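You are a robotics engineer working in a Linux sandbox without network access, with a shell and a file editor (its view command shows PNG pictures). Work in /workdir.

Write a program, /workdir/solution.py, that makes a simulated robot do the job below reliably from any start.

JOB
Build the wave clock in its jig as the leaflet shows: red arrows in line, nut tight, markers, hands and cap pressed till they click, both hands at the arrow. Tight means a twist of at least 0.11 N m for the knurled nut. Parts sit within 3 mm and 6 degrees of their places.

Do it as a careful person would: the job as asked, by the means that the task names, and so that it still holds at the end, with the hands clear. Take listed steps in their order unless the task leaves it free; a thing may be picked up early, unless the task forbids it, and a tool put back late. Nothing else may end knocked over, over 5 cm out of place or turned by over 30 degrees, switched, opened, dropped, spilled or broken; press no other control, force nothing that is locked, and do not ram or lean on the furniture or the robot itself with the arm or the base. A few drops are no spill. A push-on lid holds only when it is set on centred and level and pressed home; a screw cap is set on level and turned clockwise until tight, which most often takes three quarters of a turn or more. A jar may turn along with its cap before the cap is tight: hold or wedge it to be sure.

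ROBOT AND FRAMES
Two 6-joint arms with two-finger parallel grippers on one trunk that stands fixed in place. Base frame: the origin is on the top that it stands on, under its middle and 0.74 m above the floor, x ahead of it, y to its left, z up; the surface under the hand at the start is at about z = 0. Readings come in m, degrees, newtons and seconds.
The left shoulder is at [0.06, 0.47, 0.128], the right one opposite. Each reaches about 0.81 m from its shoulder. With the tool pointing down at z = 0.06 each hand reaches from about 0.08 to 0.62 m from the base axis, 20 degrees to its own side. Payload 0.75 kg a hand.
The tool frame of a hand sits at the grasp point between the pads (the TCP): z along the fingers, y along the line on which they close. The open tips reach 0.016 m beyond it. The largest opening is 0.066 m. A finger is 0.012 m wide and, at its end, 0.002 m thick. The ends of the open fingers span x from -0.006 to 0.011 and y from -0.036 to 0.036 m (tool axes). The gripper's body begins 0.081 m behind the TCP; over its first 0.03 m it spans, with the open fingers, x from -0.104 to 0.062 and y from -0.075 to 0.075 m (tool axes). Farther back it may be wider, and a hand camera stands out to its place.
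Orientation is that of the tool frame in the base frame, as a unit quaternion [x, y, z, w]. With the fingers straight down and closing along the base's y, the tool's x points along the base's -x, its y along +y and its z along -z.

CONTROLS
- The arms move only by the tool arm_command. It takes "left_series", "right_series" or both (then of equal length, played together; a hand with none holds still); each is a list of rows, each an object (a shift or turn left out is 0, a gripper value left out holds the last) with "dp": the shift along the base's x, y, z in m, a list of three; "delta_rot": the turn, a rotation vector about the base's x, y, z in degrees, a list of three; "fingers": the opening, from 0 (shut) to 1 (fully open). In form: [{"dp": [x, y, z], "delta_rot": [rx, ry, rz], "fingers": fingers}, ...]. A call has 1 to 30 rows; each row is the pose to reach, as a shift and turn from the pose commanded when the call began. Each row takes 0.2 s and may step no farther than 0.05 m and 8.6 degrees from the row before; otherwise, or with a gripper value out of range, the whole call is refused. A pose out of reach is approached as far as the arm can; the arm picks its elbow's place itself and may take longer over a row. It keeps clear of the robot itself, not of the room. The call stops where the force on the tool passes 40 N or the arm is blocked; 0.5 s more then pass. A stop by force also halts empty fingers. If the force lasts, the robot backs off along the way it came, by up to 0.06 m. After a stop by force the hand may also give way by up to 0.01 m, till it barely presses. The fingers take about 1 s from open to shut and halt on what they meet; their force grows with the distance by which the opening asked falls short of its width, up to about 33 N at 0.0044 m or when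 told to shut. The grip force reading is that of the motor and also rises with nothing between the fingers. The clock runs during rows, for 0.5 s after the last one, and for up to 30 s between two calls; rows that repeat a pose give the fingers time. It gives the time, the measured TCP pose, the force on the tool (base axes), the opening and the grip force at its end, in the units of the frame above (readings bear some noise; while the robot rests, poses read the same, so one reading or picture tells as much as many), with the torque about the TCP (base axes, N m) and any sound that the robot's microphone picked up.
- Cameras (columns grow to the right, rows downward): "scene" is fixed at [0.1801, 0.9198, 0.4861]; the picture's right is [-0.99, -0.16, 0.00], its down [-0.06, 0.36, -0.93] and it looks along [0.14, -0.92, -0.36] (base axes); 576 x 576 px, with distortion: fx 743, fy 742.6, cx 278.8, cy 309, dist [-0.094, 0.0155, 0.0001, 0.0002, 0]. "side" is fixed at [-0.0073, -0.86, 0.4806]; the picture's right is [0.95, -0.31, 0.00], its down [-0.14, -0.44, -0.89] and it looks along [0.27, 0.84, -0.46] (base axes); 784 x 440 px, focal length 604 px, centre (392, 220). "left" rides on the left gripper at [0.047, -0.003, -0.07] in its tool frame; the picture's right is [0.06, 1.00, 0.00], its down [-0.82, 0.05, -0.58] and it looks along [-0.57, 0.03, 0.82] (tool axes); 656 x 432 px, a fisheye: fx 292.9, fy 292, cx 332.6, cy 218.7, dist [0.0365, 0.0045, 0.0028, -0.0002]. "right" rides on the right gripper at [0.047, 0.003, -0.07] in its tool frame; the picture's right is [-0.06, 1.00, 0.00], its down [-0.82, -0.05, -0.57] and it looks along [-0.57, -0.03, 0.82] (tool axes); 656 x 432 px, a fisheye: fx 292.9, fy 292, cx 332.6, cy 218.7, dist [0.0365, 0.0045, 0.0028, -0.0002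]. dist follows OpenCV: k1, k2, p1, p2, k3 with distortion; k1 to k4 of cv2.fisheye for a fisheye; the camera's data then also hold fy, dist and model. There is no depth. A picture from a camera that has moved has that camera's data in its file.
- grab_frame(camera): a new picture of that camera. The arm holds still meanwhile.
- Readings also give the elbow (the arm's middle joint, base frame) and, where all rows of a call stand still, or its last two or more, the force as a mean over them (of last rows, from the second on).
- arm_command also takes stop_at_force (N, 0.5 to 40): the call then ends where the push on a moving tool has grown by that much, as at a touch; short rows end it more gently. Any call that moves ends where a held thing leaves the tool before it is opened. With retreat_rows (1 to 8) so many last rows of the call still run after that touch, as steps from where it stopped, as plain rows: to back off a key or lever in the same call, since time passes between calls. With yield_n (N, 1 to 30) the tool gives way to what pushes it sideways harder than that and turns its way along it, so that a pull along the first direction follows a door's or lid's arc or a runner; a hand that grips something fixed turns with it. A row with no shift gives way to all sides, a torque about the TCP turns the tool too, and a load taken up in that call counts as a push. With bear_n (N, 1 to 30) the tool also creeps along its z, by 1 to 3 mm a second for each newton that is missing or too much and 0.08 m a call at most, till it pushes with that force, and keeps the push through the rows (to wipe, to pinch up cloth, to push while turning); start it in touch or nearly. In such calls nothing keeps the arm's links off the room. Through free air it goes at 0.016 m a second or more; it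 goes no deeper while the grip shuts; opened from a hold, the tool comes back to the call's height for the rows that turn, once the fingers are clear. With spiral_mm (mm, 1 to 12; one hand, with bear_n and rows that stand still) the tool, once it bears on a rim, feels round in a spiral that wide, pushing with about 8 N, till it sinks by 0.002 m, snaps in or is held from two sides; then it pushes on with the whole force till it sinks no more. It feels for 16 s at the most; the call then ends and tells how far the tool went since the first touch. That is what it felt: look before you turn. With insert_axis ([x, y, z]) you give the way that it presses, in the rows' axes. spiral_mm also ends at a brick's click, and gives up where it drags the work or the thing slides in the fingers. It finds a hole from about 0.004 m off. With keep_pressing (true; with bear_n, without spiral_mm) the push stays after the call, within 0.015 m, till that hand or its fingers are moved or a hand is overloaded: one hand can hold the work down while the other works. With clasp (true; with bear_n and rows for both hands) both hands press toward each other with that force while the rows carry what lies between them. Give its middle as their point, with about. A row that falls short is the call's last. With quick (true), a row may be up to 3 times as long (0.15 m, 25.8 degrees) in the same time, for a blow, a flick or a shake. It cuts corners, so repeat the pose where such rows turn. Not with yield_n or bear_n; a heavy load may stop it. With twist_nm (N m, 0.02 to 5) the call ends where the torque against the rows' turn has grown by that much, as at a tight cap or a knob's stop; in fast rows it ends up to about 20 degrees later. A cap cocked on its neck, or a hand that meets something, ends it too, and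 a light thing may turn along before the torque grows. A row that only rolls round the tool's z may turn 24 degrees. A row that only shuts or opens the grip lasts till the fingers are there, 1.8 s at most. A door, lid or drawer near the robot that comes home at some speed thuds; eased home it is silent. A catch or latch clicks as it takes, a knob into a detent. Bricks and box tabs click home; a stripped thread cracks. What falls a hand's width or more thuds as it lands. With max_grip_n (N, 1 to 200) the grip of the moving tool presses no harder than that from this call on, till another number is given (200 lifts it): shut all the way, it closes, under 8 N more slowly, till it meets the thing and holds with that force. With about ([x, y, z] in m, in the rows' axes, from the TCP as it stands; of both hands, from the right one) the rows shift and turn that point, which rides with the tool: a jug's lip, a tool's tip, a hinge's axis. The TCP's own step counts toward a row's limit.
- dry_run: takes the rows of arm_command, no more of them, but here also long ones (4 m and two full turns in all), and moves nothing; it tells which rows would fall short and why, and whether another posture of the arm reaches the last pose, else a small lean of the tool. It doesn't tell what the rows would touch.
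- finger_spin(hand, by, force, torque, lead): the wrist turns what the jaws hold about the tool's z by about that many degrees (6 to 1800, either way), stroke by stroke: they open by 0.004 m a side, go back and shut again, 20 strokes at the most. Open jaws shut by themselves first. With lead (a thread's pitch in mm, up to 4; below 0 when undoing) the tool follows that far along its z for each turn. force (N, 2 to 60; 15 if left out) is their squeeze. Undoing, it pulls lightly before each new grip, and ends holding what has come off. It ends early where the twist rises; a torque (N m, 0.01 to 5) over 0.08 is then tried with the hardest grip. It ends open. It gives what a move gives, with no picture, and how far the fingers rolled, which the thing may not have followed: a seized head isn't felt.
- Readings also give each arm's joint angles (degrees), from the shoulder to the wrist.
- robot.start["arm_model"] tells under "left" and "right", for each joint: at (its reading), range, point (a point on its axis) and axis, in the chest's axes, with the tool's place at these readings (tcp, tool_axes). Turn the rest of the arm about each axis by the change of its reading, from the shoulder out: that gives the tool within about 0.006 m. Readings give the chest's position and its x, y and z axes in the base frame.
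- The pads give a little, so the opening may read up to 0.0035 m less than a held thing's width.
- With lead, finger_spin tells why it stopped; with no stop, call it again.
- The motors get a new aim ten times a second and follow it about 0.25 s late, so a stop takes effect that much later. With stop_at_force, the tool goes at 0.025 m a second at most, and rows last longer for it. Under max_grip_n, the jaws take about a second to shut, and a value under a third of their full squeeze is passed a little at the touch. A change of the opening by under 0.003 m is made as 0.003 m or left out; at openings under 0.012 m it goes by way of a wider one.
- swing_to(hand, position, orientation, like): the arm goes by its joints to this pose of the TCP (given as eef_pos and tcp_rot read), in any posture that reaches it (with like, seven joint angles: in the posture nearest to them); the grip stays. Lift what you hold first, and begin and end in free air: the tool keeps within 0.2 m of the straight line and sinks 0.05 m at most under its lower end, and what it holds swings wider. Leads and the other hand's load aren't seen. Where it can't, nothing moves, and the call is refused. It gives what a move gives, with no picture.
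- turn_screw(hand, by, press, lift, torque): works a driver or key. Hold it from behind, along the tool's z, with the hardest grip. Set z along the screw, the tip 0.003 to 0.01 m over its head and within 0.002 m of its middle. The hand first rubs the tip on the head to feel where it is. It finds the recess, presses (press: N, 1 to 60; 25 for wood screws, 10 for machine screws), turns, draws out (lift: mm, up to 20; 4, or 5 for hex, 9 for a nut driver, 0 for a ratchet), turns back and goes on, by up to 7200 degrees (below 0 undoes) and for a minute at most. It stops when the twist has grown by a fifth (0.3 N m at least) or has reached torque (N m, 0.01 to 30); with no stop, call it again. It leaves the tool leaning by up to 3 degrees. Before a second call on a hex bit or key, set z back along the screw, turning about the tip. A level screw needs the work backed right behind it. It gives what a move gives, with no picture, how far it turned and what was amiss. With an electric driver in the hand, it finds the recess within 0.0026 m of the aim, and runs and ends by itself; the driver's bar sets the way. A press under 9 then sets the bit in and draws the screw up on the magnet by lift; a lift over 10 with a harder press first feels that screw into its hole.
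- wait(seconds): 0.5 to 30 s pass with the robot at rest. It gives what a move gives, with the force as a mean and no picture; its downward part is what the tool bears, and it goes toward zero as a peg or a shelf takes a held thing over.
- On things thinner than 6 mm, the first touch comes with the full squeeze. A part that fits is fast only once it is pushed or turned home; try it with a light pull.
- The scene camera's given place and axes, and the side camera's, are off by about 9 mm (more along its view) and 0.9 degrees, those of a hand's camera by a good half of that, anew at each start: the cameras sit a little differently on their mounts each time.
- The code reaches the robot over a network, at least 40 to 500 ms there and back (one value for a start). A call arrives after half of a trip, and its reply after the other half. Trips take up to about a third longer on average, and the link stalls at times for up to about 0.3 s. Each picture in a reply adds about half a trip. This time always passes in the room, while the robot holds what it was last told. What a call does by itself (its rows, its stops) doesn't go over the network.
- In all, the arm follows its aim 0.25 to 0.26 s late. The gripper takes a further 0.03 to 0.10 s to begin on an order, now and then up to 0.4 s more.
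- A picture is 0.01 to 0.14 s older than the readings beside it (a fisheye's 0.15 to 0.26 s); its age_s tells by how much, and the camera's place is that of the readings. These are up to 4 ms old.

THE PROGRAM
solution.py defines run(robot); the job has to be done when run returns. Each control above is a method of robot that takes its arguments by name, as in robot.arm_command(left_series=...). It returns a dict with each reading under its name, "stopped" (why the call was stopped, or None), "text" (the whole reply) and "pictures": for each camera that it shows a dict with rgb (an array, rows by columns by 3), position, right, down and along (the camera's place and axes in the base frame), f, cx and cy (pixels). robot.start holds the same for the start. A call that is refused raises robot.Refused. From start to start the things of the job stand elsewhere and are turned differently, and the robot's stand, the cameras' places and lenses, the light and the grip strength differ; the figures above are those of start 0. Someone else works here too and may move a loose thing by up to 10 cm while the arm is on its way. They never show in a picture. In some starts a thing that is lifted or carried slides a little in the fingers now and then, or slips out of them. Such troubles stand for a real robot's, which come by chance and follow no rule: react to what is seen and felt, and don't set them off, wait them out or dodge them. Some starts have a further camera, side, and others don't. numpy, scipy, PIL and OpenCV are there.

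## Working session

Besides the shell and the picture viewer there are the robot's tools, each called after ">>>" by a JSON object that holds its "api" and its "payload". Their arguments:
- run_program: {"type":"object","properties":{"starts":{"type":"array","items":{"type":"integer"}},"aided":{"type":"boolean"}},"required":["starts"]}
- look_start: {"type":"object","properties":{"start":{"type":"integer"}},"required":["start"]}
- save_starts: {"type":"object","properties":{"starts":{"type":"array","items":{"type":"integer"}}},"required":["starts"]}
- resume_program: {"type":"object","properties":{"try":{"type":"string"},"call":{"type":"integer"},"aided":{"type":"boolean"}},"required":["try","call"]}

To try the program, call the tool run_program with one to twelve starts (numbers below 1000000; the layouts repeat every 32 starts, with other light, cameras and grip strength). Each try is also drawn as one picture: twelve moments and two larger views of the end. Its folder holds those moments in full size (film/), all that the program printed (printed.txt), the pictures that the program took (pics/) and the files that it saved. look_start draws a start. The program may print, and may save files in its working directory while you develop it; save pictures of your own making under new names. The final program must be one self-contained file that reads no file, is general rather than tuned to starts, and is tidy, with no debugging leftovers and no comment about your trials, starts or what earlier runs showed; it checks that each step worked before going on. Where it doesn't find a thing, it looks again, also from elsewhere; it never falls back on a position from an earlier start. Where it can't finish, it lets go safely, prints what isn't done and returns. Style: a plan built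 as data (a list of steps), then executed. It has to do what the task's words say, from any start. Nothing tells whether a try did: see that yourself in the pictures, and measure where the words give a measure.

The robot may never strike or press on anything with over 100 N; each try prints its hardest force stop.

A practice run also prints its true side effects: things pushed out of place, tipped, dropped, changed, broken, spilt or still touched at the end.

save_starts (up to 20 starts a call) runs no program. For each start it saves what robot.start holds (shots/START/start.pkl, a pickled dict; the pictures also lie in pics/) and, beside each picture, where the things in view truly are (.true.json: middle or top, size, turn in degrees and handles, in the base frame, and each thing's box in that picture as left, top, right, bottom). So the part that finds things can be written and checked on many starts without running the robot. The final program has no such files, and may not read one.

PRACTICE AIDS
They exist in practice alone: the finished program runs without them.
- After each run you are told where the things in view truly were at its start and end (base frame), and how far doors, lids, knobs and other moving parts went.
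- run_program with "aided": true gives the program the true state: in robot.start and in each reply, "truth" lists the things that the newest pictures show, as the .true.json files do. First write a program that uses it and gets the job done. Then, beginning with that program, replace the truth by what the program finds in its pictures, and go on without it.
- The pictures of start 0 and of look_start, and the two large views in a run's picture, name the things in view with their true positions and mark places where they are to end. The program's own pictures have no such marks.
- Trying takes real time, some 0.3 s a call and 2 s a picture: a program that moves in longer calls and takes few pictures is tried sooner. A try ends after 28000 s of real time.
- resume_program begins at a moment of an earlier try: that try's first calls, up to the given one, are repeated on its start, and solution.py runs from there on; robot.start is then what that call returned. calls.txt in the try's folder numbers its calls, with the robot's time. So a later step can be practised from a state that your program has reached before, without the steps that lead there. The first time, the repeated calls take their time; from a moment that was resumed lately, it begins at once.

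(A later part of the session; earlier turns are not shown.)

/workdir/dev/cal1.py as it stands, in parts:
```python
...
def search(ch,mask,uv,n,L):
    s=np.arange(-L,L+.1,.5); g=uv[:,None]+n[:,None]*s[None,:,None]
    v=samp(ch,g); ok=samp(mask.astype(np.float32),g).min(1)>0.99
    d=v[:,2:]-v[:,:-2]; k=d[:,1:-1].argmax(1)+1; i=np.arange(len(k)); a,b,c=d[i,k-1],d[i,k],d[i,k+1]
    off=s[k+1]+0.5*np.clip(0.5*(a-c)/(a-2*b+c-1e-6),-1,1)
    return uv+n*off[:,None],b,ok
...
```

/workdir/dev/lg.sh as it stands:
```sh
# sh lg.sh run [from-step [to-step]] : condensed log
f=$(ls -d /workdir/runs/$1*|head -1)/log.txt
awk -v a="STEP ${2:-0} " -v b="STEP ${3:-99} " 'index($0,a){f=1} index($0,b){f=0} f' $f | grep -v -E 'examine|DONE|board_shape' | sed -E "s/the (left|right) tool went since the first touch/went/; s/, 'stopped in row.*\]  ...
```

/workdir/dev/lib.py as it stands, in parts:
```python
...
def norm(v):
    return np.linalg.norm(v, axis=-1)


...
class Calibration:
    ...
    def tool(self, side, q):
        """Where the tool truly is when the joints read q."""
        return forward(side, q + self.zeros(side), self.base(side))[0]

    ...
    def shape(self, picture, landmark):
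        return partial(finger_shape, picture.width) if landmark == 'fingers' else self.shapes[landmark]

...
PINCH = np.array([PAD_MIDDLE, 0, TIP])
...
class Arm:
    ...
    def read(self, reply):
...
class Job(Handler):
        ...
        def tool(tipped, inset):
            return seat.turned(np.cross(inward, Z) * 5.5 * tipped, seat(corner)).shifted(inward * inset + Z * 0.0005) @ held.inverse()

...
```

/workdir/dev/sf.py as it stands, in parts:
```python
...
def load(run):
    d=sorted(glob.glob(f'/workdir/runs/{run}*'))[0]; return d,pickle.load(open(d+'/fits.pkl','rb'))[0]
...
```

```bash
cd /workdir; cat src/g_room.py | sed -n 1,60p; sed -n 55,135p src/h_bench.py
```

```text
# ---------------------------------------------------------------- keeping clear

class Solid:
    """A box or a drum, given by the pose of its foot's middle and its size."""

    def __init__(self, foot, length, breadth, height):
        self.foot, self.round = foot, breadth is None
        self.half = np.array([length, breadth or length, height]) / 2

    def distance(self, points):
        v = np.abs((points - self.foot.p) @ self.foot.R - Z * self.half)
        if self.round:
            v = np.c_[np.hypot(v[:, 0], v[:, 1]), 0 * v[:, 0], v[:, 2]]
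        v = v - self.half
        return norm(np.maximum(v, 0)) + np.minimum(v.max(1), 0)


def pillar(foot, diameter, height):
    return Solid(Pose(foot), diameter, None, height)


def lattice(low, high, spacing):
    """Points on the edges and faces of a box given in millimetres."""
    ticks = [np.linspace(a, b, int(np.ceil((b - a) / spacing)) + 1) for a, b in zip(low, high)]
    points = np.stack(np.meshgrid(*ticks), -1).reshape(-1, 3)
    return points[((points == low) | (points == high)).any(1)]


# Cross-sections of a finger in millimetres: z, then its x range and its y range from the pad's plane.
FINGER_SECTIONS = np.array([[-78, -28, 38, 7, 30], [-58, -28, 38, 7, 30], [-38, -21, 26, 4, 25], [-10.4, -10.8, 13.8, 0, 13.2], [15.6, -1.4, 8.6, 0, 2]])
FINGER_SKIN = np.vstack([lattice([x0, y0, z], [x1, y1, z], 4 + (16 - z) / 5) for z in (15.6, 12, 8, 3, -3, -10, -18, -27, -38, -50, -64)
                         for x0, x1, y0, y1 in [[np.interp(z, FINGER_SECTIONS[:, 0], column) for column in FINGER_SECTIONS.T[1:]]]])
HAND_SKIN = MM * np.vstack([lattice([-20, -75, -105], [30, 75, -78], 18), lattice([-115, -22, -145], [-20, 22, -93], 24), lattice([30, -18, -98], [62, 18, -72], 18)])
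TRUNK_FOOT = pillar([0, 0, 0], 0.106, 0.045)
TRUNK = [pillar([0, 0, 0.045], 0.09, 0.025), Solid(Pose([0, 0, 0], turn(-Y * 8)), 0.075, None, 0.9)]
PEDESTALS = [pillar(SHOULDER[side] * [1, 1, 0], diameter, height) for side in SIDES for diameter, height in ((0.21, 0.03), (0.16, 0.16))]


def hand_points(opening):
    return np.vstack([finger_points(FINGER_SKIN, opening, 1), finger_points(FINGER_SKIN, opening, -1), HAND_SKIN])


def limb_balls(cal, side, q):
    """Centres and radii of balls that cover an arm from above its shoulder to its hand."""
    tool, points, _ = forward(side, q + cal.zeros(side), cal.base(side))
    stretches = ((points[1], points[2], np.linspace(0.6, 1, 4)), (points[2], points[3], np.linspace(0.1, 1, 9)), (points[3], tool.p, np.linspace(0.15, 0.4, 3)))
    centres = np.vstack([a + np.outer(parts, b - a) for a, b, parts in stretches])
    return centres, np.full(len(centres), 0.042)


def gap(solids, points, radii=0.0):
    """The least distance from points, or balls, to the solids."""
    middle = points.mean(0)
    reach, least = norm(points - middle).max() + np.max(radii), 1.0
    for distance, solid in sorted(((solid.distance(middle[None])[0], solid) for solid in solids), key=lambda pair: pair[0]):
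        if distance - reach < least:
            least = min(least, (solid.distance(points) - radii).min())
    return least

    def surfaces(self, without=()):
        """The flat-topped things on which a part can lie."""
        solids = [Solid(self.places[name], *size) for name, size in BOARDS.items() if name in self.places]
        if 'jig' in self.places:
            jig = self.places['jig']
            solids += [Solid(jig, 2 * JIG_RADIUS, None, JIG_FLOOR), Solid(jig @ level([0.12, 0, 0]), 0.06, 2 * TAB_HALF, JIG_FLOOR),
                       Solid(jig @ level([0.008, 0, 0]), 0.096, 0.08, POCKET_FLOOR)]
        if 'dial' in self.places and 'dial' not in without:
            solids.append(pillar(self.places['dial'].p * [1, 1, 0], 2 * DIAL_RADIUS, self.places['dial'].p[2]))
        return solids + [self.stand] * bool(self.stand)

    def solids(self, without=()):
        """All the low things that a hand could run into, the table included."""
        solids = [TABLE, TRUNK_FOOT] + self.surfaces(without) + [solid for part in self.parts if part not in without for solid in part.solids()]
        if 'jig' in self.places:
            jig = self.places['jig']
            solids += [Solid(jig, 2 * POCKET_OUTER, 2 * POCKET_OUTER, POCKET_TOP)] + [pillar(jig(post), 0.012, POST_TOP) for post in POSTS]
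        if 'tray' in self.places:
            solids += [Solid(self.places['tray'] @ level(foot), length, breadth, BAR_TOP) for foot, length, breadth in BARS]
        return solids

    def headroom(self, arm, pose):
        """How far an arm with its tool at this pose stays from the tall things and from itself; negative if it cannot get there."""
        q = arm.joints(pose)
        if not in_range(q):
            return -1.0
        hand, tall = pose(hand_points(0.04)[::3]), self.tall_solids()
        centres, radii = limb_balls(self.cal, arm.side, q)
        upper_arm = np.vstack([SHOULDER[arm.side] + np.outer([0, 0.5], centres[0] - SHOULDER[arm.side]), centres[:3]])
        return min(gap(tall, hand), gap(tall + [TABLE], centres[3:], radii[3:]), norm(hand[:, None] - upper_arm).min() - 0.045)

    def route(self, arm, goal):
        """Waypoints up, across as low as is safe, and down to the goal; None if there are none."""
        start, shoulder, solids = arm.pose, SHOULDER[arm.side], self.solids()
        least = min(0.015, self.headroom(arm, goal) - 0.003, max(self.headroom(arm, start), 0) - 0.003)
        skin = np.vstack([hand_points(arm.width)[::2], hand_points(FULL_OPENING)[::2] if arm.load is None else arm.load.points()])
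        for detour, height in itertools.product((None, 0.34, 0.26), CRUISING_HEIGHTS):
            across = [pose.shifted(Z * max(0, height - pose.p[2])) for pose in (start, goal)]
            first, last = map(arm.joints, across)
            if first is None or last is None:
                continue
            if detour:
                middle = self.cal.tool(arm.side, (first + last) / 2)
                outward = heading(np.clip(bearing(middle.p - shoulder) * SENSE[arm.side], -70, 65) * SENSE[arm.side])
                across.insert(1, Pose(shoulder * [1, 1, 0] + detour * outward + Z * max(pose.p[2] for pose in across), middle.R))
            ways = [arm.way(a, b, 0.025) for a, b in zip(across, across[1:])]
            if None in ways or not in_range(last) or not arm.reaches(goal):
                continue
            poses = sum(ways, across[:1])
            if all(gap(solids, pose(skin)) > 0.019 for pose in poses) and all(self.headroom(arm, pose) > least for pose in poses[2::2]):
                stops = across + [goal]
                return [b for a, b in zip([start] + stops, stops) if norm(b.p - a.p) > 0.002 or norm(turn_of(b.R @ a.R.T)) > 1] or [goal]
        return None

    def travel(self, arm, goal, alone=True, **options):
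        """Takes an arm to the goal by a clear route, after sending the other arm out of the way."""
        other = arm.other
        if alone and abs(other.pose.p[1] - goal.p[1]) < 0.45 and norm(other.pose.p - REST[other.side].p) > 0.03:
            self.travel(other, REST[other.side], alone=False)
        stops = self.route(arm, goal)
        if stops is None:
            raise Setback(f'the {arm.side} arm has no clear way to {goal.p.round(3)}')
        arm.go(*stops, **options)

    def viewpoints(self, arm, target, distance, views=VIEWS):
        """Tool poses, clear of everything, from which an arm's camera sees the target."""
        for farther, (pitch, roll, yaw) in itertools.product((1, 1.35), views):
            pose = arm.view_of(target, distance * farther, pitch, roll, yaw)
            if self.headroom(arm, pose) > 0.025 and gap(self.solids(), pose(hand_points(FULL_OPENING))) > 0.02 and self.route(arm, pose):
                yield pose

    def looks(self, arm, target, distance, count, views=VIEWS, apart=0):
        """Pictures of the target from one viewpoint after the other, their lines of sight at least apart degrees from each other."""
        sights = []
        for pose in self.viewpoints(arm, target, distance, views):
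            sight = pose(MOUNT[arm.side].p) - target
            if all(angle_between(sight, other) >= apart for other in sights):
                sights.append(sight)
                self.travel(arm, pose, opening=FULL_OPENING if arm.load is None else None, rest=STILL)
                yield arm.look()
```

```bash
cd /workdir/runs; for d in 036_start2[123] 036_start5 037_*; do echo -n "${d/_start/_} jig $(grep -m1 -o 'jig yaw.*cpu' $d/log.txt | cut -c8-13) :"; awk '/STEP/{s=$3; got=0} /fit refit dial_shape/{ if(s>=9 && !got){got=1; match($0,/yaw-?[0-9.]+/); printf " %s", substr($0,RSTART+3,RLENGTH-3)} }' $d/log.txt; echo; done; grep -n -A12 "def dial_shape" ../src/d_landmarks.py | cut -c1-200; cat ../dev/ms2.py | head -40
```

```text
036_21 jig  0.1 c : -0.5 -0.5 -0.6 -1.0 -0.6 -0.8 -1.2 0.2 0.3 -0.7 -1.1 -0.2 1.3 1.5 1.4 1.4 0.7 0.2 0.2
036_22 jig  0.1 c : 0.0 -0.0 -0.1 0.1 0.5 0.3 0.7 0.7 0.9 0.0 0.2 -0.2 0.1 0.5 0.7 0.9 0.9 1.0 1.1
036_23 jig  -0.4  : -0.6 -0.6 -0.5 -1.3 -1.2 -1.3
036_5 jig  0.3 c : 0.2 0.2 0.1 -0.7 -0.7 -0.6 -0.8 0.1 -0.3 -0.7 -0.7 -0.7 -0.8 0.9 1.2 1.5 1.2
037_34 jig  0.0 c : -0.2 -0.2 -0.3 -2.0 -1.5 -1.0 -0.7 -0.8 -0.8 -1.1 -0.7 -1.5 -0.6 -0.1 0.1 0.3 0.0 0.3 0.1
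037_37 jig  0.5 c : 0.3 0.3 0.4 1.7 1.6 1.7 2.0 2.7 0.9 1.0 1.9 1.7 2.1 2.4 2.5 2.3 2.3 2.5 2.1
037_41 jig  -0.1  : -0.1 -0.1 -0.2 2.8 2.9 2.9 2.8 4.3 4.1 2.6 3.8 3.5 5.0 4.4 4.4 4.1 4.0 4.0 4.1
037_47 jig  :
037_49 jig  -0.0  : -0.3 -0.2 -0.2 1.2 1.2 1.3 1.2 1.2 0.8 0.9 1.0 0.6 1.3 2.0 2.1 1.0
037_52 jig  0.3 c : 0.2 0.2 -0.1 0.3 0.5 1.2 0.7 1.9 1.7 1.6 1.5 1.8 2.2 2.4 3.1 2.9 2.4 2.5 2.5
037_55 jig  -0.6  : -0.7 -0.7 -0.8 -2.8 -2.6 -2.6 -2.8 -2.3 -2.1 -2.2 -1.7 -1.5 -1.3 -1.2 -0.0 -0.9 -1.5 -1.3 -1.4
037_56 jig  -0.0  : -0.4 -0.4 -0.4 -1.0 -1.2 -1.2 -0.9 -0.5 0.4 -0.3 -0.2 -0.5 0.1 0.1 0.0 -0.3 -0.2 -0.2 -0.2
31:def dial_shape(eye, hours=HOURS, centre=True, marked=()):
32-    """The dial's rim, the holes of these hours, the hole in its centre, and the small markers at the marked hours."""
33-    rim = circle([0, 0, 0], DIAL_RADIUS, 120)
34-    holes = [circle(dial_hole(hour), hole_radius(hour), 12) for hour in hours] + [circle([0, 0, 0], 0.00433, 12)] * centre
35-    for hour in marked:
36-        top, foot = (circle(dial_hole(hour) + Z * z, 0.0064, 16) for z in (0.0098, 0.0002))
37-        holes += [top[top.facing(eye) < 0], foot[foot.facing(eye) > 0]]
38-    return [(rim[rim.facing(eye) < 0], 'rim'), (joined(holes), 'hole')]
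39-
40-
41-def slab_shape(top, thickness, eye):
42-    side_seen = top.facing(eye) * thickness / norm(top.points - eye)
43-    return [(top[side_seen <= 0.001], 'board'), (top[side_seen > 0.001], 'crease')]
import re,glob,sys,numpy as np
from lib import SHOULDER
np.set_printoptions(precision=2,suppress=True,linewidth=170)
num=lambda s:np.array([float(x) for x in re.findall(r'-?\d+\.?\d*',s)])
import collections
A=collections.defaultdict(list)
for f in sorted(sum((glob.glob(f'../runs/{p}*/log.txt') for p in sys.argv[1:]),[])):
    cur=None; per=collections.defaultdict(list)
    for l in open(f):
        m=re.search(r'plan_move (large marker|small marker|red cap).* (left|right) .*lean (\d+)/(\d+) depth ([-\d.]+) to dial (\[[^]]*\])',l)
        if m: cur=dict(kind=m[1][:5],arm=m[2],lean=int(m[4]),goal=num(m[6]),snap=0,sp=0)
        elif 'plan_move' in l or 'Setback' in l: cur=None
        elif cur is not None:
            m=re.search(r'fit measure_load .* d (\[[^]]*\]) (\[[^]]*\])',l)
            if m and 'ml' not in cur: cur['ml']=num(m[1])
            m=re.search(r'fit refit dial_shape d (\[[^]]*\])',l)
            if m: cur['dd']=num(m[1])
            m=re.match(r'#(\d+) +(push\d+|spiral) (\[[^]]*\]) (\[[^]]*\])',l)
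            if m: t=np.radians(num(m[4])); cur['last']=num(m[3])[:2]+18*np.array([-t[1],t[0]]); cur['z']=num(m[3])[2]; cur['sp']|=m[2]=='spiral'
            if 'heard: snap' in l: cur['snap']=1
            if 'let_go' in l and cur['snap'] and 'dd' in cur:
                u=(cur['goal']/1000-SHOULDER[cur['arm']])[:2]; u/=np.hypot(*u); B=np.array([u,[-u[1],u[0]]])
                r=np.r_[B@cur['last'],cur['z'],cur['ml'],B@cur['dd'][:2],cur['dd'][2]]
                A[cur['arm'],cur['kind'],cur['sp']].append(r); per[cur['arm']].append(r[:2]); cur=None
    print(f[8:19],{k:(len(v),np.median(v,0)) for k,v in per.items()})
for k in sorted(A): print(k,len(A[k]),'final r,t,z | inhand xyz | dial r,t,z',np.median(A[k],0),np.std(A[k],0)[:2])
```

```bash
cd /workdir/runs; ls 037_start41 | grep -v ck_ | tr '\n' ' '; ls 037_start41/film | tr '\n' ' '; ls *.png 2>/dev/null | head -3; W=150 sh ../dev/lg.sh 037_start41 12 14 | head -20; grep -h "nut_holds\|torque grew" 037_start41/log.txt | cut -c1-60
```

```text
calls.txt film film.png fits.pkl log.txt pics printed.txt replies.txt solution.py 00_0s.png 01_53s.png 02_110s.png 03_186s.png 04_309s.png 05_488s.png 06_677s.png 07_884s.png 08_1091s.png 09_1343s.png 10_1653s.png 11_1989s.png #263 STEP 12 nut tight
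#268 fit refit dial_shape d [1.3 0.4 0.6] [-0.1 -0. -0.1] sup 0.88/275 -> [257.2 50.6 55.6] yaw-0.2 tilt0.1
#268 see knurled nut d [0.9 -0.1 -1.0] [256.7 50.1 61.0] yaw-0.1 tilt0.6 sup 0.85/103 dial [257.2 50.6 55.0] yaw-0.2 tilt0.0 jig yaw -0.1
#346 NOTE left the torque grew by the amount asked ['stopped in row 11 (left hand): the torque grew by the amount asked; the commanded pose is now the
#354 nut_holds False 0.0
#360 NOTE left the torque grew by the amount asked ['stopped in row 2 (left hand): the torque grew by the amount asked; the commanded pose is now the 
#363 nut_holds False 0.07
#369 NOTE left the torque grew by the amount asked ['stopped in row 4 (left hand): the torque grew by the amount asked; the commanded pose is now the 
#375 nut_holds True 0.3
#381 fit refit dial_shape d [-0.7 0.1 0.7] [-0.1 0. 0.7] sup 0.43/126 -> [256.5 50.7 55.7] yaw0.5 tilt0.1
#381 fit refit dial_shape d [-0.8 0.1 0.6] [-0.1 -0. -0. ] sup 0.88/263 -> [256.4 50.7 55.6] yaw2.8 tilt0.1
#381 see knurled nut d [-0.8 0.2 0.0] [256.4 50.8 57.0] yaw-0.1 tilt0.3 sup 0.73/91 dial [256.4 50.7 55.0] yaw2.8 tilt0.0 jig yaw -0.1
#381 STEP 13 clicked in at 12
#386 plan_move large [118.4 -12.7 5.6] yaw-0.0 tilt0.1 left lean 0/0 depth 3.5 to dial [352.5 55.4 55.0] yaw-57.2 tilt0.0 q [83. 34. 81. 0. 68. 22.] [
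#389 fit take large d [0.1 0.8 0.0] [ 0. 0. -0.] sup 0.84/65 -> [118.4 -11.9 5.6] yaw-0.0 tilt0.1
#394 take w 0.0163
#396 fit measure_load large d [-0.6 0.1 1.4] [-0. -0.5 -0. ] sup 0.94/45 -> [-0.6 0.1 1.4]
#396 fit refit dial_shape d [0.0 -0.4 0.5] [-0. -0. 0.] sup 0.73/41 -> [256.4 50.3 55.5] yaw2.8 tilt0.0
#398 down [-0.2 0.5 2.7] [0.2 0.1 0. ] F [-1.6 3.3 -0.4] w 0.0163
#399 push4 [-0.0 0.2 2.6] [0.2 0. 0. ] F [-2.7 5.3 1. ] w 0.0163
#346   NOTE left stopped in row 11 (left hand): the torque g
#354   nut_holds False 0.0 cpu0.0
#360   NOTE left stopped in row 2 (left hand): the torque gr
#363   nut_holds False 0.07 cpu0.0
#369   NOTE left stopped in row 4 (left hand): the torque gr
#375   nut_holds True 0.3 cpu0.0
```

```bash
cd /workdir; python -c "
import cv2
a=cv2.imread('runs/037_start41/film.png'); print(a.shape)
h=a.shape[0]
cv2.imwrite('tmp/m.png',a[int(h*0.55):])"; grep -E "^(34[0-9]|35[0-9]|36[0-9]|37[0-9])\b" runs/037_start41/replies.txt | head -3 | cut -c1-300; head -c 500 runs/037_start41/replies.txt
```

```text
(1000, 1280, 3)
#1 arm_command {} [9]
clock: 2.4
left_eef_pos: [0.3194, 0.4451, 0.2179]
left_tcp_rot: [0.0, 0.992, -0.002, -0.13]
left_contact_force: [5.0, -0.7, 1.5]
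left_ft_torque: [0.01, 0.17, -0.01]
left_grip_width: 0.066
left_grip_force: 0.1
left_joint angles: [4.5, -8.8, 0.0, 103.2, 1.3, 100.5, 4.5]
left_elbow: [0.0728, 0.469, 0.4339]
right_eef_pos: [0.3065, -0.428, 0.3026]
right_tcp_rot: [0.001, 1.0, -0.002, -0.005]
right_contact_force: [0.2, -0.5, 1.6]
right_ft_torque: [0.07, 0.04, 0.06]
right_grip_widt
```

View /workdir/tmp/m.png

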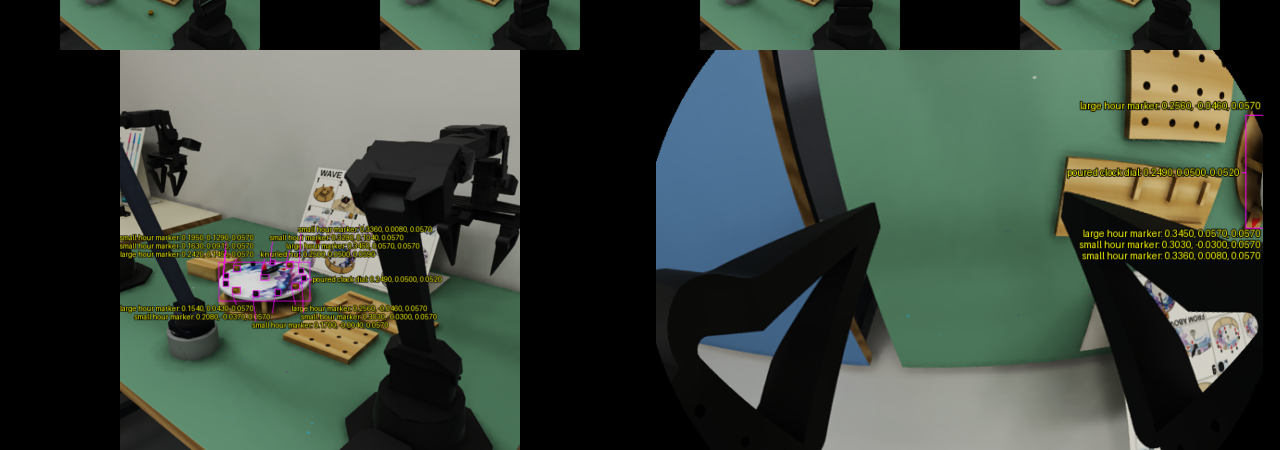

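```bash
cd /workdir/dev; cat rp.py | head -30; cat > nz.py <<'E'
import re,sys,glob,pickle
from lib import *
np.set_printoptions(precision=1,suppress=True,linewidth=200)
for run in sys.argv[1:]:
    d=sorted(glob.glob(f'/workdir/runs/{run}*'))[0]; cal=pickle.load(open(d+'/fits.pkl','rb'))[1]
    L=open(d+'/log.txt').read(); a=int(re.search(r'#(\d+) STEP 12',L)[1]); b=int(re.search(r'#(\d+) +nut_holds True',L)[1])
    c=np.array([float(x) for x in re.search(r'see knurled.*dial \[([^]]*)\]',L)[1].split(',')])
    R=re.split(r'^#(\d+) ',open(d+'/replies.txt').read(),flags=re.M)[1:]; R={int(k):v for k,v in zip(R[::2],R[1::2])}
    out=[]
    for n in range(a,b):
        if 'twist_nm' in R[n].split('\n')[0]:
            def P(m):
                q=np.delete(np.array(eval(re.search(r'left_joint angles: (.*)',R[m])[1])),2); return cal.tool('left',q)(PINCH)*1000-[c[0],c[1],0]
            out.append('%.0f>%.0f(%.1f)'%(P(n-2)[2],P(n)[2],norm(P(n)[:2])))
    print(run,' '.join(out))
E
python nz.py 037_start41 037_start55 037_start52 037_start37 037_start56 037_start34 036_start22
```

```text
# rp.py run from to side : condensed replies
import sys,re,glob
run,a,b,side=sys.argv[1],int(sys.argv[2]),int(sys.argv[3]),sys.argv[4]
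t=open(sorted(glob.glob(f'/workdir/runs/{run}*'))[0]+'/replies.txt').read()
for blk in re.split(r'(?m)^#',t)[1:]:
    L=blk.split('\n'); n=int(L[0].split()[0])
    if a<=n<=b:
        d=dict(l.split(': ',1) for l in L[1:] if ': ' in l)
        ex=[l[:70] for l in L[1:] if l and not l.startswith(('left_','right_','chest','clock','stops so far','left joints','right joints'))]
        print(L[0].replace('arm_command ',''),d.get(side+'_eef_pos'),'F',d.get(side+'_contact_force'),'T',d.get(side+'_ft_torque'),'w',d.get(side+'_grip_width'),'q',d.get(side+'_joint angles') if len(sys.argv)>5 else '',ex or '')Traceback (most recent call last):
  File "/workdir/dev/nz.py", line 11, in <module>
    if 'twist_nm' in R[n].split('\n')[0]:
                     ~^^^
KeyError: 266
```

```bash
cd /workdir/dev; sed -i "s/if 'twist_nm' in R\[n\].split/if n in R and 'twist_nm' in R[n].split/" nz.py; python nz.py 037_start41 037_start55 037_start52 037_start37 037_start56 037_start34 036_start22; python rp.py 037_start41 335 375 left | cut -c1-150
```

```text
037_start41 62>61(0.5) 62>61(0.6) 61>60(0.7) 60>59(0.3) 60>60(0.2) 60>59(0.8) 60>58(1.1) 59>59(0.6) 58>57(0.6) 60>59(0.8) 59>58(0.9) 59>59(0.5) 59>58(0.6)
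037_start55 62>61(1.0) 60>60(0.9) 60>60(0.8) 60>60(1.7) 60>59(0.7) 59>59(1.2) 60>59(0.9) 59>58(1.6) 59>59(0.9) 59>59(1.4) 60>59(0.1)
037_start52 61>60(0.7) 60>59(0.9) 60>59(0.7) 60>60(0.2) 59>59(0.9) 59>59(1.0) 58>58(0.5) 58>58(0.2) 59>58(0.9) 59>58(0.0) 58>57(0.7)
037_start37 62>61(0.4) 61>61(0.6) 62>60(1.0) 61>61(0.6) 60>59(0.6) 60>60(0.7) 60>58(0.9) 59>59(1.5) 59>59(1.5) 59>57(1.0) 59>59(0.3) 60>59(1.2)
037_start56 61>61(1.1) 61>60(1.9) 61>60(0.7) 61>59(1.8) 60>59(1.3) 60>59(1.8) 60>59(2.3) 59>58(2.0) 59>58(2.3) 59>58(2.2) 59>59(1.4) 60>59(0.7)
037_start34 63>63(0.3) 62>61(0.4) 61>60(2.2) 61>60(0.8) 61>59(1.9) 60>59(0.8) 60>58(1.9) 59>58(1.3) 59>58(1.9) 59>58(1.6) 59>58(1.4)
036_start22 62>62(0.7) 61>60(0.5) 60>60(0.3) 60>60(0.3) 60>59(0.2) 59>59(1.1) 59>58(0.5) 58>57(1.4) 59>58(1.4) 59>58(1.1) 59>59(0.6)
335 {} [4] [0.2517, 0.057, 0.0733] F [0.8, -2.6, -1.3] T [-0.04, -0.03, 0.02] w 0.033 q  
336 {} [30] [0.257, 0.0608, 0.0738] F [3.0, -7.2, -1.8] T [0.02, -0.01, 0.0] w 0.033 q  
337 {} [7] [0.2573, 0.0611, 0.0748] F [-0.7, 2.3, -2.4] T [-0.19, -0.16, -0.03] w 0.033 q  
338 {'max_grip_n': 200} [4] [0.2572, 0.061, 0.075] F [0.0, 2.3, 0.0] T [-0.09, -0.14, 0.0] w 0.0174 q  
339 {} [4] [0.2572, 0.061, 0.0749] F [-0.7, 1.8, 7.0] T [-0.27, -0.13, 0.06] w 0.0174 q  
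340 {'twist_nm': 0.07} [30] [0.2521, 0.0565, 0.0745] F [1.2, -5.2, 1.1] T [0.3, 0.05, 0.02] w 0.0172 q  
341 {} [4] [0.2521, 0.057, 0.075] F [0.1, -0.5, -1.0] T [0.12, 0.03, 0.02] w 0.0321 q  
342 {} [30] [0.2561, 0.0601, 0.0742] F [2.8, -4.6, -1.5] T [0.0, -0.06, -0.05] w 0.0321 q  
343 {} [7] [0.2566, 0.0601, 0.0744] F [2.3, -5.0, -0.6] T [0.2, 0.06, 0.02] w 0.0321 q  
344 {'max_grip_n': 200} [4] [0.2564, 0.0601, 0.0746] F [1.2, -1.3, 0.1] T [-0.15, -0.13, 0.0] w 0.0183 q  
345 {} [4] [0.2564, 0.0602, 0.0745] F [2.9, -4.0, 7.0] T [0.11, 0.05, 0.02] w 0.0183 q  
346 {'twist_nm': 0.07} [30] [0.2573, 0.0573, 0.0746] F [-1.0, 1.4, -0.8] T [-0.11, -0.14, -0.14] w 0.0183 q  ['stopped in row 11 (left hand): the torq
347 {} [5] [0.2571, 0.0572, 0.0746] F [-1.3, -0.2, -0.2] T [-0.05, -0.12, 0.14] w 0.0183 q  
348 {} [5] [0.2571, 0.0571, 0.0747] F [-1.0, 0.6, 0.0] T [-0.06, -0.08, 0.14] w 0.0183 q  
349 {} [5] [0.257, 0.0569, 0.0747] F [-2.7, 2.2, -0.3] T [-0.26, -0.02, 0.21] w 0.0183 q  
350 {} [5] [0.2567, 0.0567, 0.0747] F [-0.9, 1.5, -0.2] T [-0.06, -0.13, 0.13] w 0.0183 q  
351 {} [5] [0.2567, 0.0567, 0.0747] F [-0.5, 1.6, 0.3] T [-0.17, -0.09, 0.1] w 0.018 q  
352 {} [5] [0.2565, 0.0565, 0.0747] F [-3.1, 5.3, 0.1] T [-0.18, -0.13, 0.1] w 0.018 q  
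353 {} [5] [0.2565, 0.0565, 0.0747] F [-3.5, 5.7, -0.3] T [-0.19, -0.09, 0.07] w 0.0178 q  
354 {} [5] [0.2565, 0.0563, 0.0747] F [-1.2, 2.7, -0.6] T [-0.25, -0.1, 0.0] w 0.0176 q  
355 {} [4] [0.2568, 0.0568, 0.0747] F [1.1, -3.1, 1.3] T [0.21, 0.14, 0.0] w 0.0326 q  
356 {} [21] [0.2576, 0.0608, 0.0711] F [2.5, -6.5, 0.0] T [0.24, 0.06, -0.05] w 0.0326 q  
357 {} [4] [0.2564, 0.0609, 0.0747] F [3.1, -5.1, -1.4] T [0.16, 0.08, -0.04] w 0.0326 q  
358 {'max_grip_n': 200} [4] [0.2566, 0.0609, 0.0749] F [1.3, -4.3, -0.4] T [0.11, 0.08, -0.02] w 0.0183 q  
359 {} [4] [0.2566, 0.061, 0.0749] F [-2.1, 1.5, 4.7] T [-0.09, 0.0, -0.08] w 0.0183 q  
360 {'twist_nm': 0.07} [30] [0.2571, 0.0614, 0.0748] F [-1.3, 2.8, -0.1] T [-0.23, -0.06, -0.09] w 0.018 q  ['stopped in row 2 (left hand): the torque
361 {} [5] [0.257, 0.0614, 0.0749] F [-1.1, 4.2, 0.2] T [-0.2, -0.19, 0.05] w 0.0178 q  
362 {} [5] [0.2575, 0.0614, 0.0751] F [-2.7, 5.6, 0.9] T [-0.17, -0.17, 0.05] w 0.0178 q  
363 {} [5] [0.2579, 0.0617, 0.0752] F [-0.4, 3.3, 0.2] T [-0.04, -0.08, 0.07] w 0.0176 q  
364 {} [4] [0.2574, 0.0615, 0.0752] F [-0.2, -1.5, -0.6] T [-0.09, -0.11, -0.02] w 0.0326 q  
365 {} [7] [0.2555, 0.0607, 0.0739] F [-1.2, 1.5, -0.8] T [-0.16, -0.13, -0.04] w 0.0326 q  
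366 {} [4] [0.2567, 0.0608, 0.0747] F [-2.0, 3.7, -0.9] T [-0.08, -0.07, -0.02] w 0.0326 q  
367 {'max_grip_n': 200} [4] [0.2566, 0.0607, 0.0748] F [-2.1, 4.5, 0.3] T [-0.07, -0.07, 0.03] w 0.018 q  
368 {} [4] [0.2568, 0.0607, 0.0748] F [-1.0, 1.0, 6.1] T [-0.16, -0.06, -0.02] w 0.018 q  
369 {'twist_nm': 0.07} [30] [0.2579, 0.0599, 0.0734] F [-2.4, 4.4, -0.9] T [-0.2, -0.08, -0.08] w 0.0172 q  ['stopped in row 4 (left hand): the torque
370 {} [5] [0.258, 0.0601, 0.0734] F [-1.0, 1.3, -0.6] T [-0.1, -0.13, 0.15] w 0.0172 q  
371 {} [5] [0.2581, 0.06, 0.0735] F [-2.9, 5.8, 0.2] T [-0.15, -0.2, 0.18] w 0.0172 q  
372 {} [5] [0.2582, 0.0598, 0.0734] F [-1.9, 1.3, -0.9] T [-0.03, -0.09, 0.19] w 0.0172 q  
373 {} [5] [0.2583, 0.0597, 0.0735] F [-2.4, 5.7, 0.4] T [-0.18, -0.19, 0.2] w 0.0172 q  
374 {} [5] [0.2584, 0.0595, 0.0735] F [-2.5, 4.1, -0.2] T [-0.13, -0.15, 0.23] w 0.0172 q  
375 {} [5] [0.2583, 0.0594, 0.0732] F [-2.6, 6.0, 0.6] T [-0.25, -0.04, 0.3] w 0.0172 q  
```

```bash
cd /workdir/dev; python ms2.py 036 037; grep -h TRIAL ../runs/039_start{41,49,34}/log.txt | sed -E 's/ +/ /g; s/, / /g; s/TRIAL//; s/top \[[^]]*\] //' | cut -c1-150 | grep -v "red" | head -24
```

```text
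036_start14 {}
036_start15 {}
036_start17 {}
036_start2/ {}
036_start21 {'left': (4, array([-0.99,  0.04])), 'right': (7, array([-1.32, -0.03]))}
036_start22 {'left': (8, array([-1.16,  0.11])), 'right': (4, array([-0.61, -0.14]))}
036_start23 {'left': (1, array([-0.36,  0.01])), 'right': (1, array([-0.5 ,  0.36]))}
036_start5/ {'right': (8, array([-0.39,  0.01])), 'left': (4, array([-1.43, -0.28]))}
037_start34 {'right': (5, array([-0.11,  0.58])), 'left': (6, array([-0.78, -0.2 ]))}
037_start37 {'right': (9, array([-0.88, -0.02])), 'left': (2, array([-1.02,  0.27]))}
037_start41 {'left': (1, array([-0.95, -0.19])), 'right': (11, array([-0.65, -0.04]))}
037_start47 {}
037_start49 {'right': (8, array([-0.79,  0.03])), 'left': (3, array([-0.61, -0.01]))}
037_start52 {'right': (8, array([-0.32,  0.02])), 'left': (4, array([-1.76, -0.25]))}
037_start55 {'left': (4, array([-1.48, -0.03])), 'right': (9, array([-0.5 ,  0.17]))}
037_start56 {'left': (1, array([-0.48, -0.26])), 'right': (11, array([-0.5 ,  0.04]))}
('left', 'large', 0) 5 final r,t,z | inhand xyz | dial r,t,z [-1.12 -0.24  1.2  -0.2   0.    0.5   0.08 -0.22  0.5 ] [0.36 0.41]
('left', 'large', 1) 13 final r,t,z | inhand xyz | dial r,t,z [-1.47 -0.13  0.8  -0.2   0.    0.8  -0.14 -0.05  0.4 ] [0.88 0.78]
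('left', 'small', 0) 11 final r,t,z | inhand xyz | dial r,t,z [-0.68  0.02  0.5   0.1   0.    0.   -0.29 -0.06  0.3 ] [0.48 0.26]
('left', 'small', 1) 9 final r,t,z | inhand xyz | dial r,t,z [-0.66 -0.26  0.7   0.1   0.   -0.1  -0.14  0.21  0.2 ] [1.22 0.27]
('right', 'large', 0) 5 final r,t,z | inhand xyz | dial r,t,z [-0.48 -0.06  0.7  -0.2   0.    0.2  -0.62 -0.31  0.5 ] [0.44 0.34]
('right', 'large', 1) 12 final r,t,z | inhand xyz | dial r,t,z [-0.5  -0.02  1.1  -0.3   0.    1.   -0.08 -0.16  0.4 ] [0.61 0.32]
('right', 'red c', 1) 6 final r,t,z | inhand xyz | dial r,t,z [ 0.35  0.4   0.45 -0.05  0.    0.6  -0.25 -0.14  0.3 ] [0.44 0.72]
('right', 'small', 0) 44 final r,t,z | inhand xyz | dial r,t,z [-0.84 -0.01  0.3   0.    0.    0.   -0.13 -0.09  0.3 ] [0.68 0.55]
('right', 'small', 1) 14 final r,t,z | inhand xyz | dial r,t,z [-0.41  0.1   0.35  0.1   0.    0.15 -0.09 -0.08  0.3 ] [1.4  0.59]
#445  hour right 2 2.5 down [0.4 0.8 8.2] push [-0.2 -0.5 8.4] sweeps 1 [-0.5 0.4 4.0] IN w 0.013
#454  hour right 3.5 2.5 down [1.4 1.1 16.8] push [1.4 1.1 16.8] sweeps 0 OUT w 0.013
#464  hour right 2 4.5 down [0.4 0.4 8.2] push [-0.2 -0.5 8.4] sweeps 1 [-0.2 -0.7 4.7] IN w 0.013
#470  hour right 3.5 4.5 down [-0.7 -0.4 9.2] push [-0.9 -1.1 9.3] sweeps 1 [-1.3 -0.8 3.8] IN w 0.013
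#482  hour right 2 2.5 down [0.4 0.7 7.7] push [-0.2 -0.5 8.1] sweeps 1 [0.0 -0.5 4.2] IN w 0.013
#489  hour right 3.5 2.5 down [0.4 1.1 7.8] push [-0.5 0.7 7.7] sweeps 2 [0.3 1.2 7.7] [-0.2 -0.3 3.3] IN w 0.013
#500  hour right 2 4.5 down [-0.8 0.9 7.8] push [-1.4 -0.1 7.7] sweeps 2 [-1.9 0.0 7.9] [-0.8 -0.6 5.0] IN w 0.013
#509  hour right 3.5 4.5 down [-0.8 -0.5 4.3] push [-0.8 -0.5 6.1] sweeps 0 IN w 0.013
#521  hour right 2 2.5 down [-0.2 0.6 8.0] push [-0.2 -0.5 7.9] sweeps 2 [1.1 -1.1 8.0] [0.2 -0.4 5.0] IN w 0.013
#534  hour right 3.5 2.5 down [-0.2 0.3 7.7] push [-0.3 -0.4 8.0] sweeps 4 [-0.7 -0.1 7.9] [-0.9 -0.6 7.9] [1.4 -0.4 7.8] [-1.1 -0.2 3.9] IN w 0.013
#544  hour right 2 4.5 down [0.2 1.1 7.8] push [0.1 0.8 7.8] sweeps 1 [-0.8 -0.2 2.2] IN w 0.013
#553  hour right 3.5 4.5 down [1.0 1.7 16.3] push [1.0 1.7 16.3] sweeps 0 OUT w 0.013
#565  hour right 2 2.5 down [-1.0 -0.4 6.5] push [-1.0 -0.8 7.6] sweeps 1 [-1.0 -0.6 5.4] IN w 0.013
#575  hour right 3.5 2.5 down [-0.9 -0.8 8.2] push [-1.1 -1.4 9.3] sweeps 2 [0.3 -0.7 7.1] [-0.4 -0.6 3.5] IN w 0.013
#580  hour right 2 4.5 down [1.0 2.3 16.8] push [0.8 2.2 16.7] sweeps 0 OUT w 0.013
#595  hour right 3.5 4.5 down [1.3 0.1 8.5] push [0.9 -0.4 8.5] sweeps 6 [0.6 -1.6 8.3] [-0.6 -0.2 8.3] [0.8 -1.6 8.2] [-1.9 1.1 8.2] [0.5 -1.6 8.3] [
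#636  minute right 2 2.5 down [-0.3 2.1 14.2] push [-0.4 0.4 9.9] sweeps 1 [-0.2 -0.1 3.1] IN w 0.013
#645  minute right 3.5 2.5 down [1.4 1.6 14.3] push [1.3 1.3 14.3] sweeps 0 OUT w 0.013
#655  minute right 2 4.5 down [-0.1 0.3 9.6] push [-0.1 0.3 9.6] sweeps 1 [-1.3 -0.3 3.1] IN w 0.013
#664  minute right 3.5 4.5 down [1.2 2.2 14.0] push [1.2 2.0 14.1] sweeps 0 OUT w 0.013
#675  minute right 2 2.5 down [-0.2 0.8 10.8] push [-0.6 -0.6 10.8] sweeps 0 OUT w 0.013
#681  minute right 3.5 2.5 down [0.8 1.1 15.1] push [-0.6 0.6 12.9] sweeps 0 OUT w 0.013
#686  minute right 2 4.5 down [0.9 2.3 10.7] push [0.4 1.1 10.4] sweeps 0 OUT w 0.013
#695  minute right 3.5 4.5 down [0.2 -0.2 3.7] push [-0.1 -1.1 5.7] sweeps 0 IN w 0.013
```

```bash
cd /workdir; cat src/i_stock.py
```

```text
# ---------------------------------------------------------------- finding the parts

CELL = 0.002
GONE, PLAUSIBLE, SURE = 0.33, 0.5, 0.66
BENCH_AREA = ((-0.05, 0.7), (-0.6, 0.56))
TRAY_SLOTS = {RUBBER: (-0.09, -0.025, 0), BRASS: (-0.03, -0.025, 0), NUT: (0.03, -0.025, 0), MINUTE: (-0.1, 0.025, 0), HOUR: (0.025, 0.025, 0)}
# Places that the survey looks at, and by which arm; those of the second round only if something is still missing.
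SURVEY = [[('right', 0.1, -0.03), ('right', 0.06, -0.2), ('right', 0.2, -0.36), ('right', 0.38, -0.38), ('right', 0.56, -0.3), ('right', 0.4, -0.08), ('left', 0.14, 0.08)],
          [('left', 0.3, 0.05), ('left', 0.44, 0.2), ('left', 0.3, 0.36), ('left', 0.08, 0.2), ('right', 0.25, -0.15), ('right', 0.44, -0.2), ('right', 0.4, -0.5)]]


def likeness(kind, pose, views):
    """How much more of a part's colour the views show inside its outline than around it."""
    scores = []
    for picture, camera in views:
        hulls = [cv2.convexHull(camera.project(pose(solid)).astype(np.float32))[:, 0] for solid in kind.solids[:1 if kind is MOVEMENT else None]]
        corner = np.vstack(hulls).min(0).round() - 10
        width, height = np.minimum(np.vstack(hulls).max(0) - corner + 10, 700).astype(int)
        inside = np.zeros((height, width), np.uint8)
        for hull in hulls:
            cv2.fillConvexPoly(inside, ((hull - corner) * 16).round().astype(np.int32), 1, cv2.LINE_8, 4)
        away = cv2.distanceTransform(1 - inside, cv2.DIST_L2, 3)
        pixels = np.dstack(np.meshgrid(np.arange(width), np.arange(height))) + corner
        tone, clear = sample(picture.layer(kind.tone), pixels), sample(picture.layer('clear'), pixels) > 0.99
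        inner, ring = clear & (inside > 0), clear & (away > 1.2) & (away < 5)
        if inner.sum() > 20 and ring.sum() > 20:
            scores.append(tone[inner].mean() - tone[ring].mean())
    return float(np.mean(scores)) if scores else 0.0


def footprint(kind, yaw):
    """A filter that answers to a part's shape, seen from above, in a map of its colour."""
    solids = kind.solids[:2 if kind in HANDS else 1]
    reach = int(max(norm(solid[:, :2]).max() for solid in solids) / CELL) + 6
    inside = np.zeros((2 * reach + 1,) * 2, np.uint8)
    for solid in solids:
        cv2.fillConvexPoly(inside, cv2.convexHull(((level([0, 0, 0], yaw)(solid)[:, 1::-1] / CELL + reach) * 16).astype(np.int32)), 1, cv2.LINE_8, 4)
    away = cv2.distanceTransform(1 - inside, cv2.DIST_L2, 3)
    ring = (away > 1.5) & (away < 4)
    return (inside / inside.sum() - ring / ring.sum()).astype(np.float32)


def attitudes_at_rest(kind, yaw):
    """The ways in which a part can lie."""
    if kind is MOVEMENT:
        return [turn(Z * (yaw + k)) for k in (0, 90, 180, 270)]
    if kind in POINTED:
        return [turn(Z * yaw), turn(Z * yaw) @ turn(X * 180) @ turn(Y * -np.degrees(0.0065 / kind.solids[1][:, 0].max()))]
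    tilts = {LARGE: (44, 90), SMALL: (53, 90), CAP: (90,), NUT: (90,)}.get(kind, ())
    return [np.eye(3)] + [turn(X * 180)] * bool(kind.peg) + [turn(Z * k) @ turn(Y * tilt) for tilt in tilts for k in range(0, 360 if kind.peg else 180, 45)]


def overlap(a, b):
    return min(solid.distance(second.middle[None])[0] - second.kind.width / 4 for first, second in ((a, b), (b, a)) for solid in first.solids()) < 0


class Stock(Bench):
    """The bench with its loose parts."""

    def loose(self, kind=None):
        return [part for part in self.parts if not part.fitted and kind in (None, part.kind)]

    def missing(self, kind):
        return KIT[kind] - sum(part.kind is kind for part in self.parts) - sum(bool(arm.load) and arm.load.part.kind is kind for arm in self.arms.values())

    def floor(self, points):
        """The height of the surface, parts aside, under each point."""
        flat = np.reshape(points, (-1, 3)) * [1, 1, 0] + Z * 0.003
        return np.max([(top.distance(flat) < 0) * 2 * top.half[2] for top in self.surfaces()], axis=0).reshape(np.shape(points)[:-1])

    def on_board(self, name, point):
        return bool(Solid(self.places[name], *BOARDS[name]).distance(point[None] * [1, 1, 0] + Z * 0.003)[0] < 0)

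    def best_views(self, pictures, point, count=3):
        """The nearest views of a point that differ in direction."""
        chosen = []
        for picture, camera in sorted(map(self.view, pictures), key=lambda view: norm(view[1].p - point)):
            around = camera.project(point + 0.008 * heading(np.arange(0, 360, 90.0)))
            sight = unit(camera.p - point)
            if sample(picture.layer('clear'), around).min() > 0.99 and sight[2] > 0.45 and all(angle_between(sight, c.p - point) > 10 for _, c in chosen):
                chosen.append((picture, camera))
        return chosen[:count]

    def examine(self, kind, place, yaw, pictures, known=None):
        """How well, from 0 to 1, a part of this kind explains the pictures of a place, and in what pose; no pose if they do not show the place."""
        def tried(start, favour):
            fit = fit_part(kind, start, (4, 4, 0.15, 0.3, 0.3, 15 if kind in POINTED or 10 < start.tilt < 170 else 0.01), views, 0.005)
            return (fit.support + likeness(kind, fit.pose, views)) / 2 + favour + 0.03 * (start.tilt < 10), fit.pose

        place = np.array([*place[:2], self.floor(place)])
        views = self.best_views(pictures, place + Z * 0.008)
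        if not views:
            return 0.0, None
        holes = list(self.places['rack'](RACK_HOLES)) + [self.places['dial'](dial_hole(hour)) for hour in HOURS if 'dial' in self.places]
        likely = [Pose(hole) for hole in holes if kind.peg and norm((hole - place)[:2]) < 0.006]
        likely += [level([*place[:2], BAR_TOP], yaw)] * (not kind.peg and self.on_board('tray', place))
        results = [tried(start, 0.1 * bool(kind.peg)) for start in likely] + ([tried(known, 0)] if known else [])
        if max((score for score, _ in results), default=0) < 0.8:
            starts = [kind.resting(place, R) for R in attitudes_at_rest(kind, yaw)]
            results += [tried(start, 0) for start in starts[:2] + sorted(starts[2:], key=lambda start: -likeness(kind, start, views))[:5]]
        return max(results, key=lambda result: result[0])

    def tone_maps(self, pictures, cells):
        """For each colour, the share of the pictures that show it just above each cell."""
        cells = cells + Z * (self.floor(cells) + 0.006)[..., None]
        count = np.zeros(cells.shape[:2], np.float32)
        totals = {tone: count.copy() for tone in {'bench'} | {kind.tone for kind in KIT}}
        for picture, camera in map(self.view, pictures):
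            pixels, sight = camera.project(cells), camera.p - cells
            weight = sample(picture.layer('clear'), pixels) * (sight[..., 2] > 0.55 * norm(sight)) * (norm(sight) < 0.45)
            count += weight
            for tone, total in totals.items():
                total += weight * sample(picture.layer(tone), pixels)
        return {tone: total / np.maximum(count, 1) for tone, total in totals.items()}

    def open_ground(self, cells, bench):
        """Which cells are on the table, but neither under the robot, the leaflet or a known part, nor on a red arrow."""
        flat, floor, table = cells.reshape(-1, 3), self.floor(cells).ravel(), np.zeros(bench.shape, np.uint8)
        ground = np.argwhere((bench > 0.5) | (floor.reshape(bench.shape) > 0))[:, ::-1].astype(np.int32)
        if len(ground):
            cv2.fillConvexPoly(table, cv2.convexHull(ground), 1)
        arrows = [pillar(self.places[name](X * radius) * [1, 1, 0], 0.01, 1) for name, radius in (('jig', 0.13), ('dial', 0.07)) if name in self.places]
        free = np.min([solid.distance(flat) for solid in [TRUNK_FOOT] + PEDESTALS + arrows], axis=0) > 0.008
        if 'leaflet' in self.places:
            x, y, _ = self.places['leaflet'].inverse()(flat).T
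            free &= (x < -0.005) | (np.abs(y) > LEAFLET_LENGTH / 2 + 0.02)
        for solid in (solid for part in self.parts for solid in part.solids()):
            near = norm(flat[:, :2] - solid.foot.p[:2]) < 2 * norm(solid.half) + 0.01
            free[near] &= np.min([solid.distance(flat[near] + Z * (floor[near, None] + z)) for z in (0.002, 0.009)], axis=0) > 0.003
        return free.reshape(bench.shape) & ndimage.binary_erosion(table, iterations=8)

    def candidates(self, kind, cells, tones, allowed):
        """Places, each with a yaw, at which a part of this kind may be: its slot in the tray, then where its colour and shape show best."""
        if kind in TRAY_SLOTS:
            slot = self.places['tray'] @ level(TRAY_SLOTS[kind])
            if np.any(allowed & (norm(cells - slot.p) < CELL)):
                yield slot.p, slot.yaw
        yaws = range(0, 90, 10) if kind is MOVEMENT else range(0, 360, 6) if kind in POINTED else [0]
        answers = np.array([cv2.filter2D(tones, -1, footprint(kind, yaw), borderType=cv2.BORDER_REPLICATE) for yaw in yaws])
        peaks = answers.max(0) * allowed
        while peaks.max() > 0.22:
            at = np.unravel_index(peaks.argmax(), peaks.shape)
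            peaks *= norm(cells - cells[at]) > 0.9 * kind.width
            yield cells[at], yaws[answers[:, at[0], at[1]].argmax()]

    def enter(self, part):
        if self.missing(part.kind) and not any(overlap(part, other) for other in self.parts):
            self.parts.append(part)

    def take_stock(self, pictures, centre=(0.3, 0.0), radius=0.7):
        """Brings the list of loose parts within a radius of a centre up to date with the pictures."""
        for part in self.loose():
            if norm(part.middle[:2] - centre[:2]) < radius:
                score, pose = self.examine(part.kind, part.middle, part.pose.yaw, pictures, part.pose)
                part.pose = pose or part.pose
                if pose and score < GONE:
                    self.parts.remove(part)
        xs, ys = (np.arange(max(c - radius - 0.03, low), min(c + radius + 0.03, high), CELL) for c, (low, high) in zip(centre, BENCH_AREA))
        cells = np.stack(np.meshgrid(xs, ys, [0], indexing='ij'), -1)[:, :, 0]
        maps, doubtful = self.tone_maps(pictures, cells), []
        for kind in filter(self.missing, KIT):
            allowed = self.open_ground(cells, maps['bench']) & (norm(cells[..., :2] - centre[:2]) < radius)
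            for place, yaw in itertools.islice(self.candidates(kind, cells, maps[kind.tone], allowed), self.missing(kind) + 7):
                score, pose = self.examine(kind, place, yaw, pictures)
                if score > SURE:
                    self.enter(Part(kind, pose))
                elif score > PLAUSIBLE:
                    doubtful.append((score, Part(kind, pose)))
                if not self.missing(kind):
                    break
        for _, part in sorted(doubtful, key=lambda pair: -pair[0]):
            self.enter(part)
        for picture in pictures:
            picture.forget()

    def survey(self, kinds, pictures=()):
        """Looks over the bench until all parts of these kinds are known."""
        for places in SURVEY:
            pictures = [*pictures, *(picture for side, x, y in places for picture in self.looks(self.arms[side], np.array([x, y, 0]), 0.28, 2, WIDE_VIEWS))]
            self.take_stock(pictures)
            if not any(map(self.missing, kinds)):
                return
```

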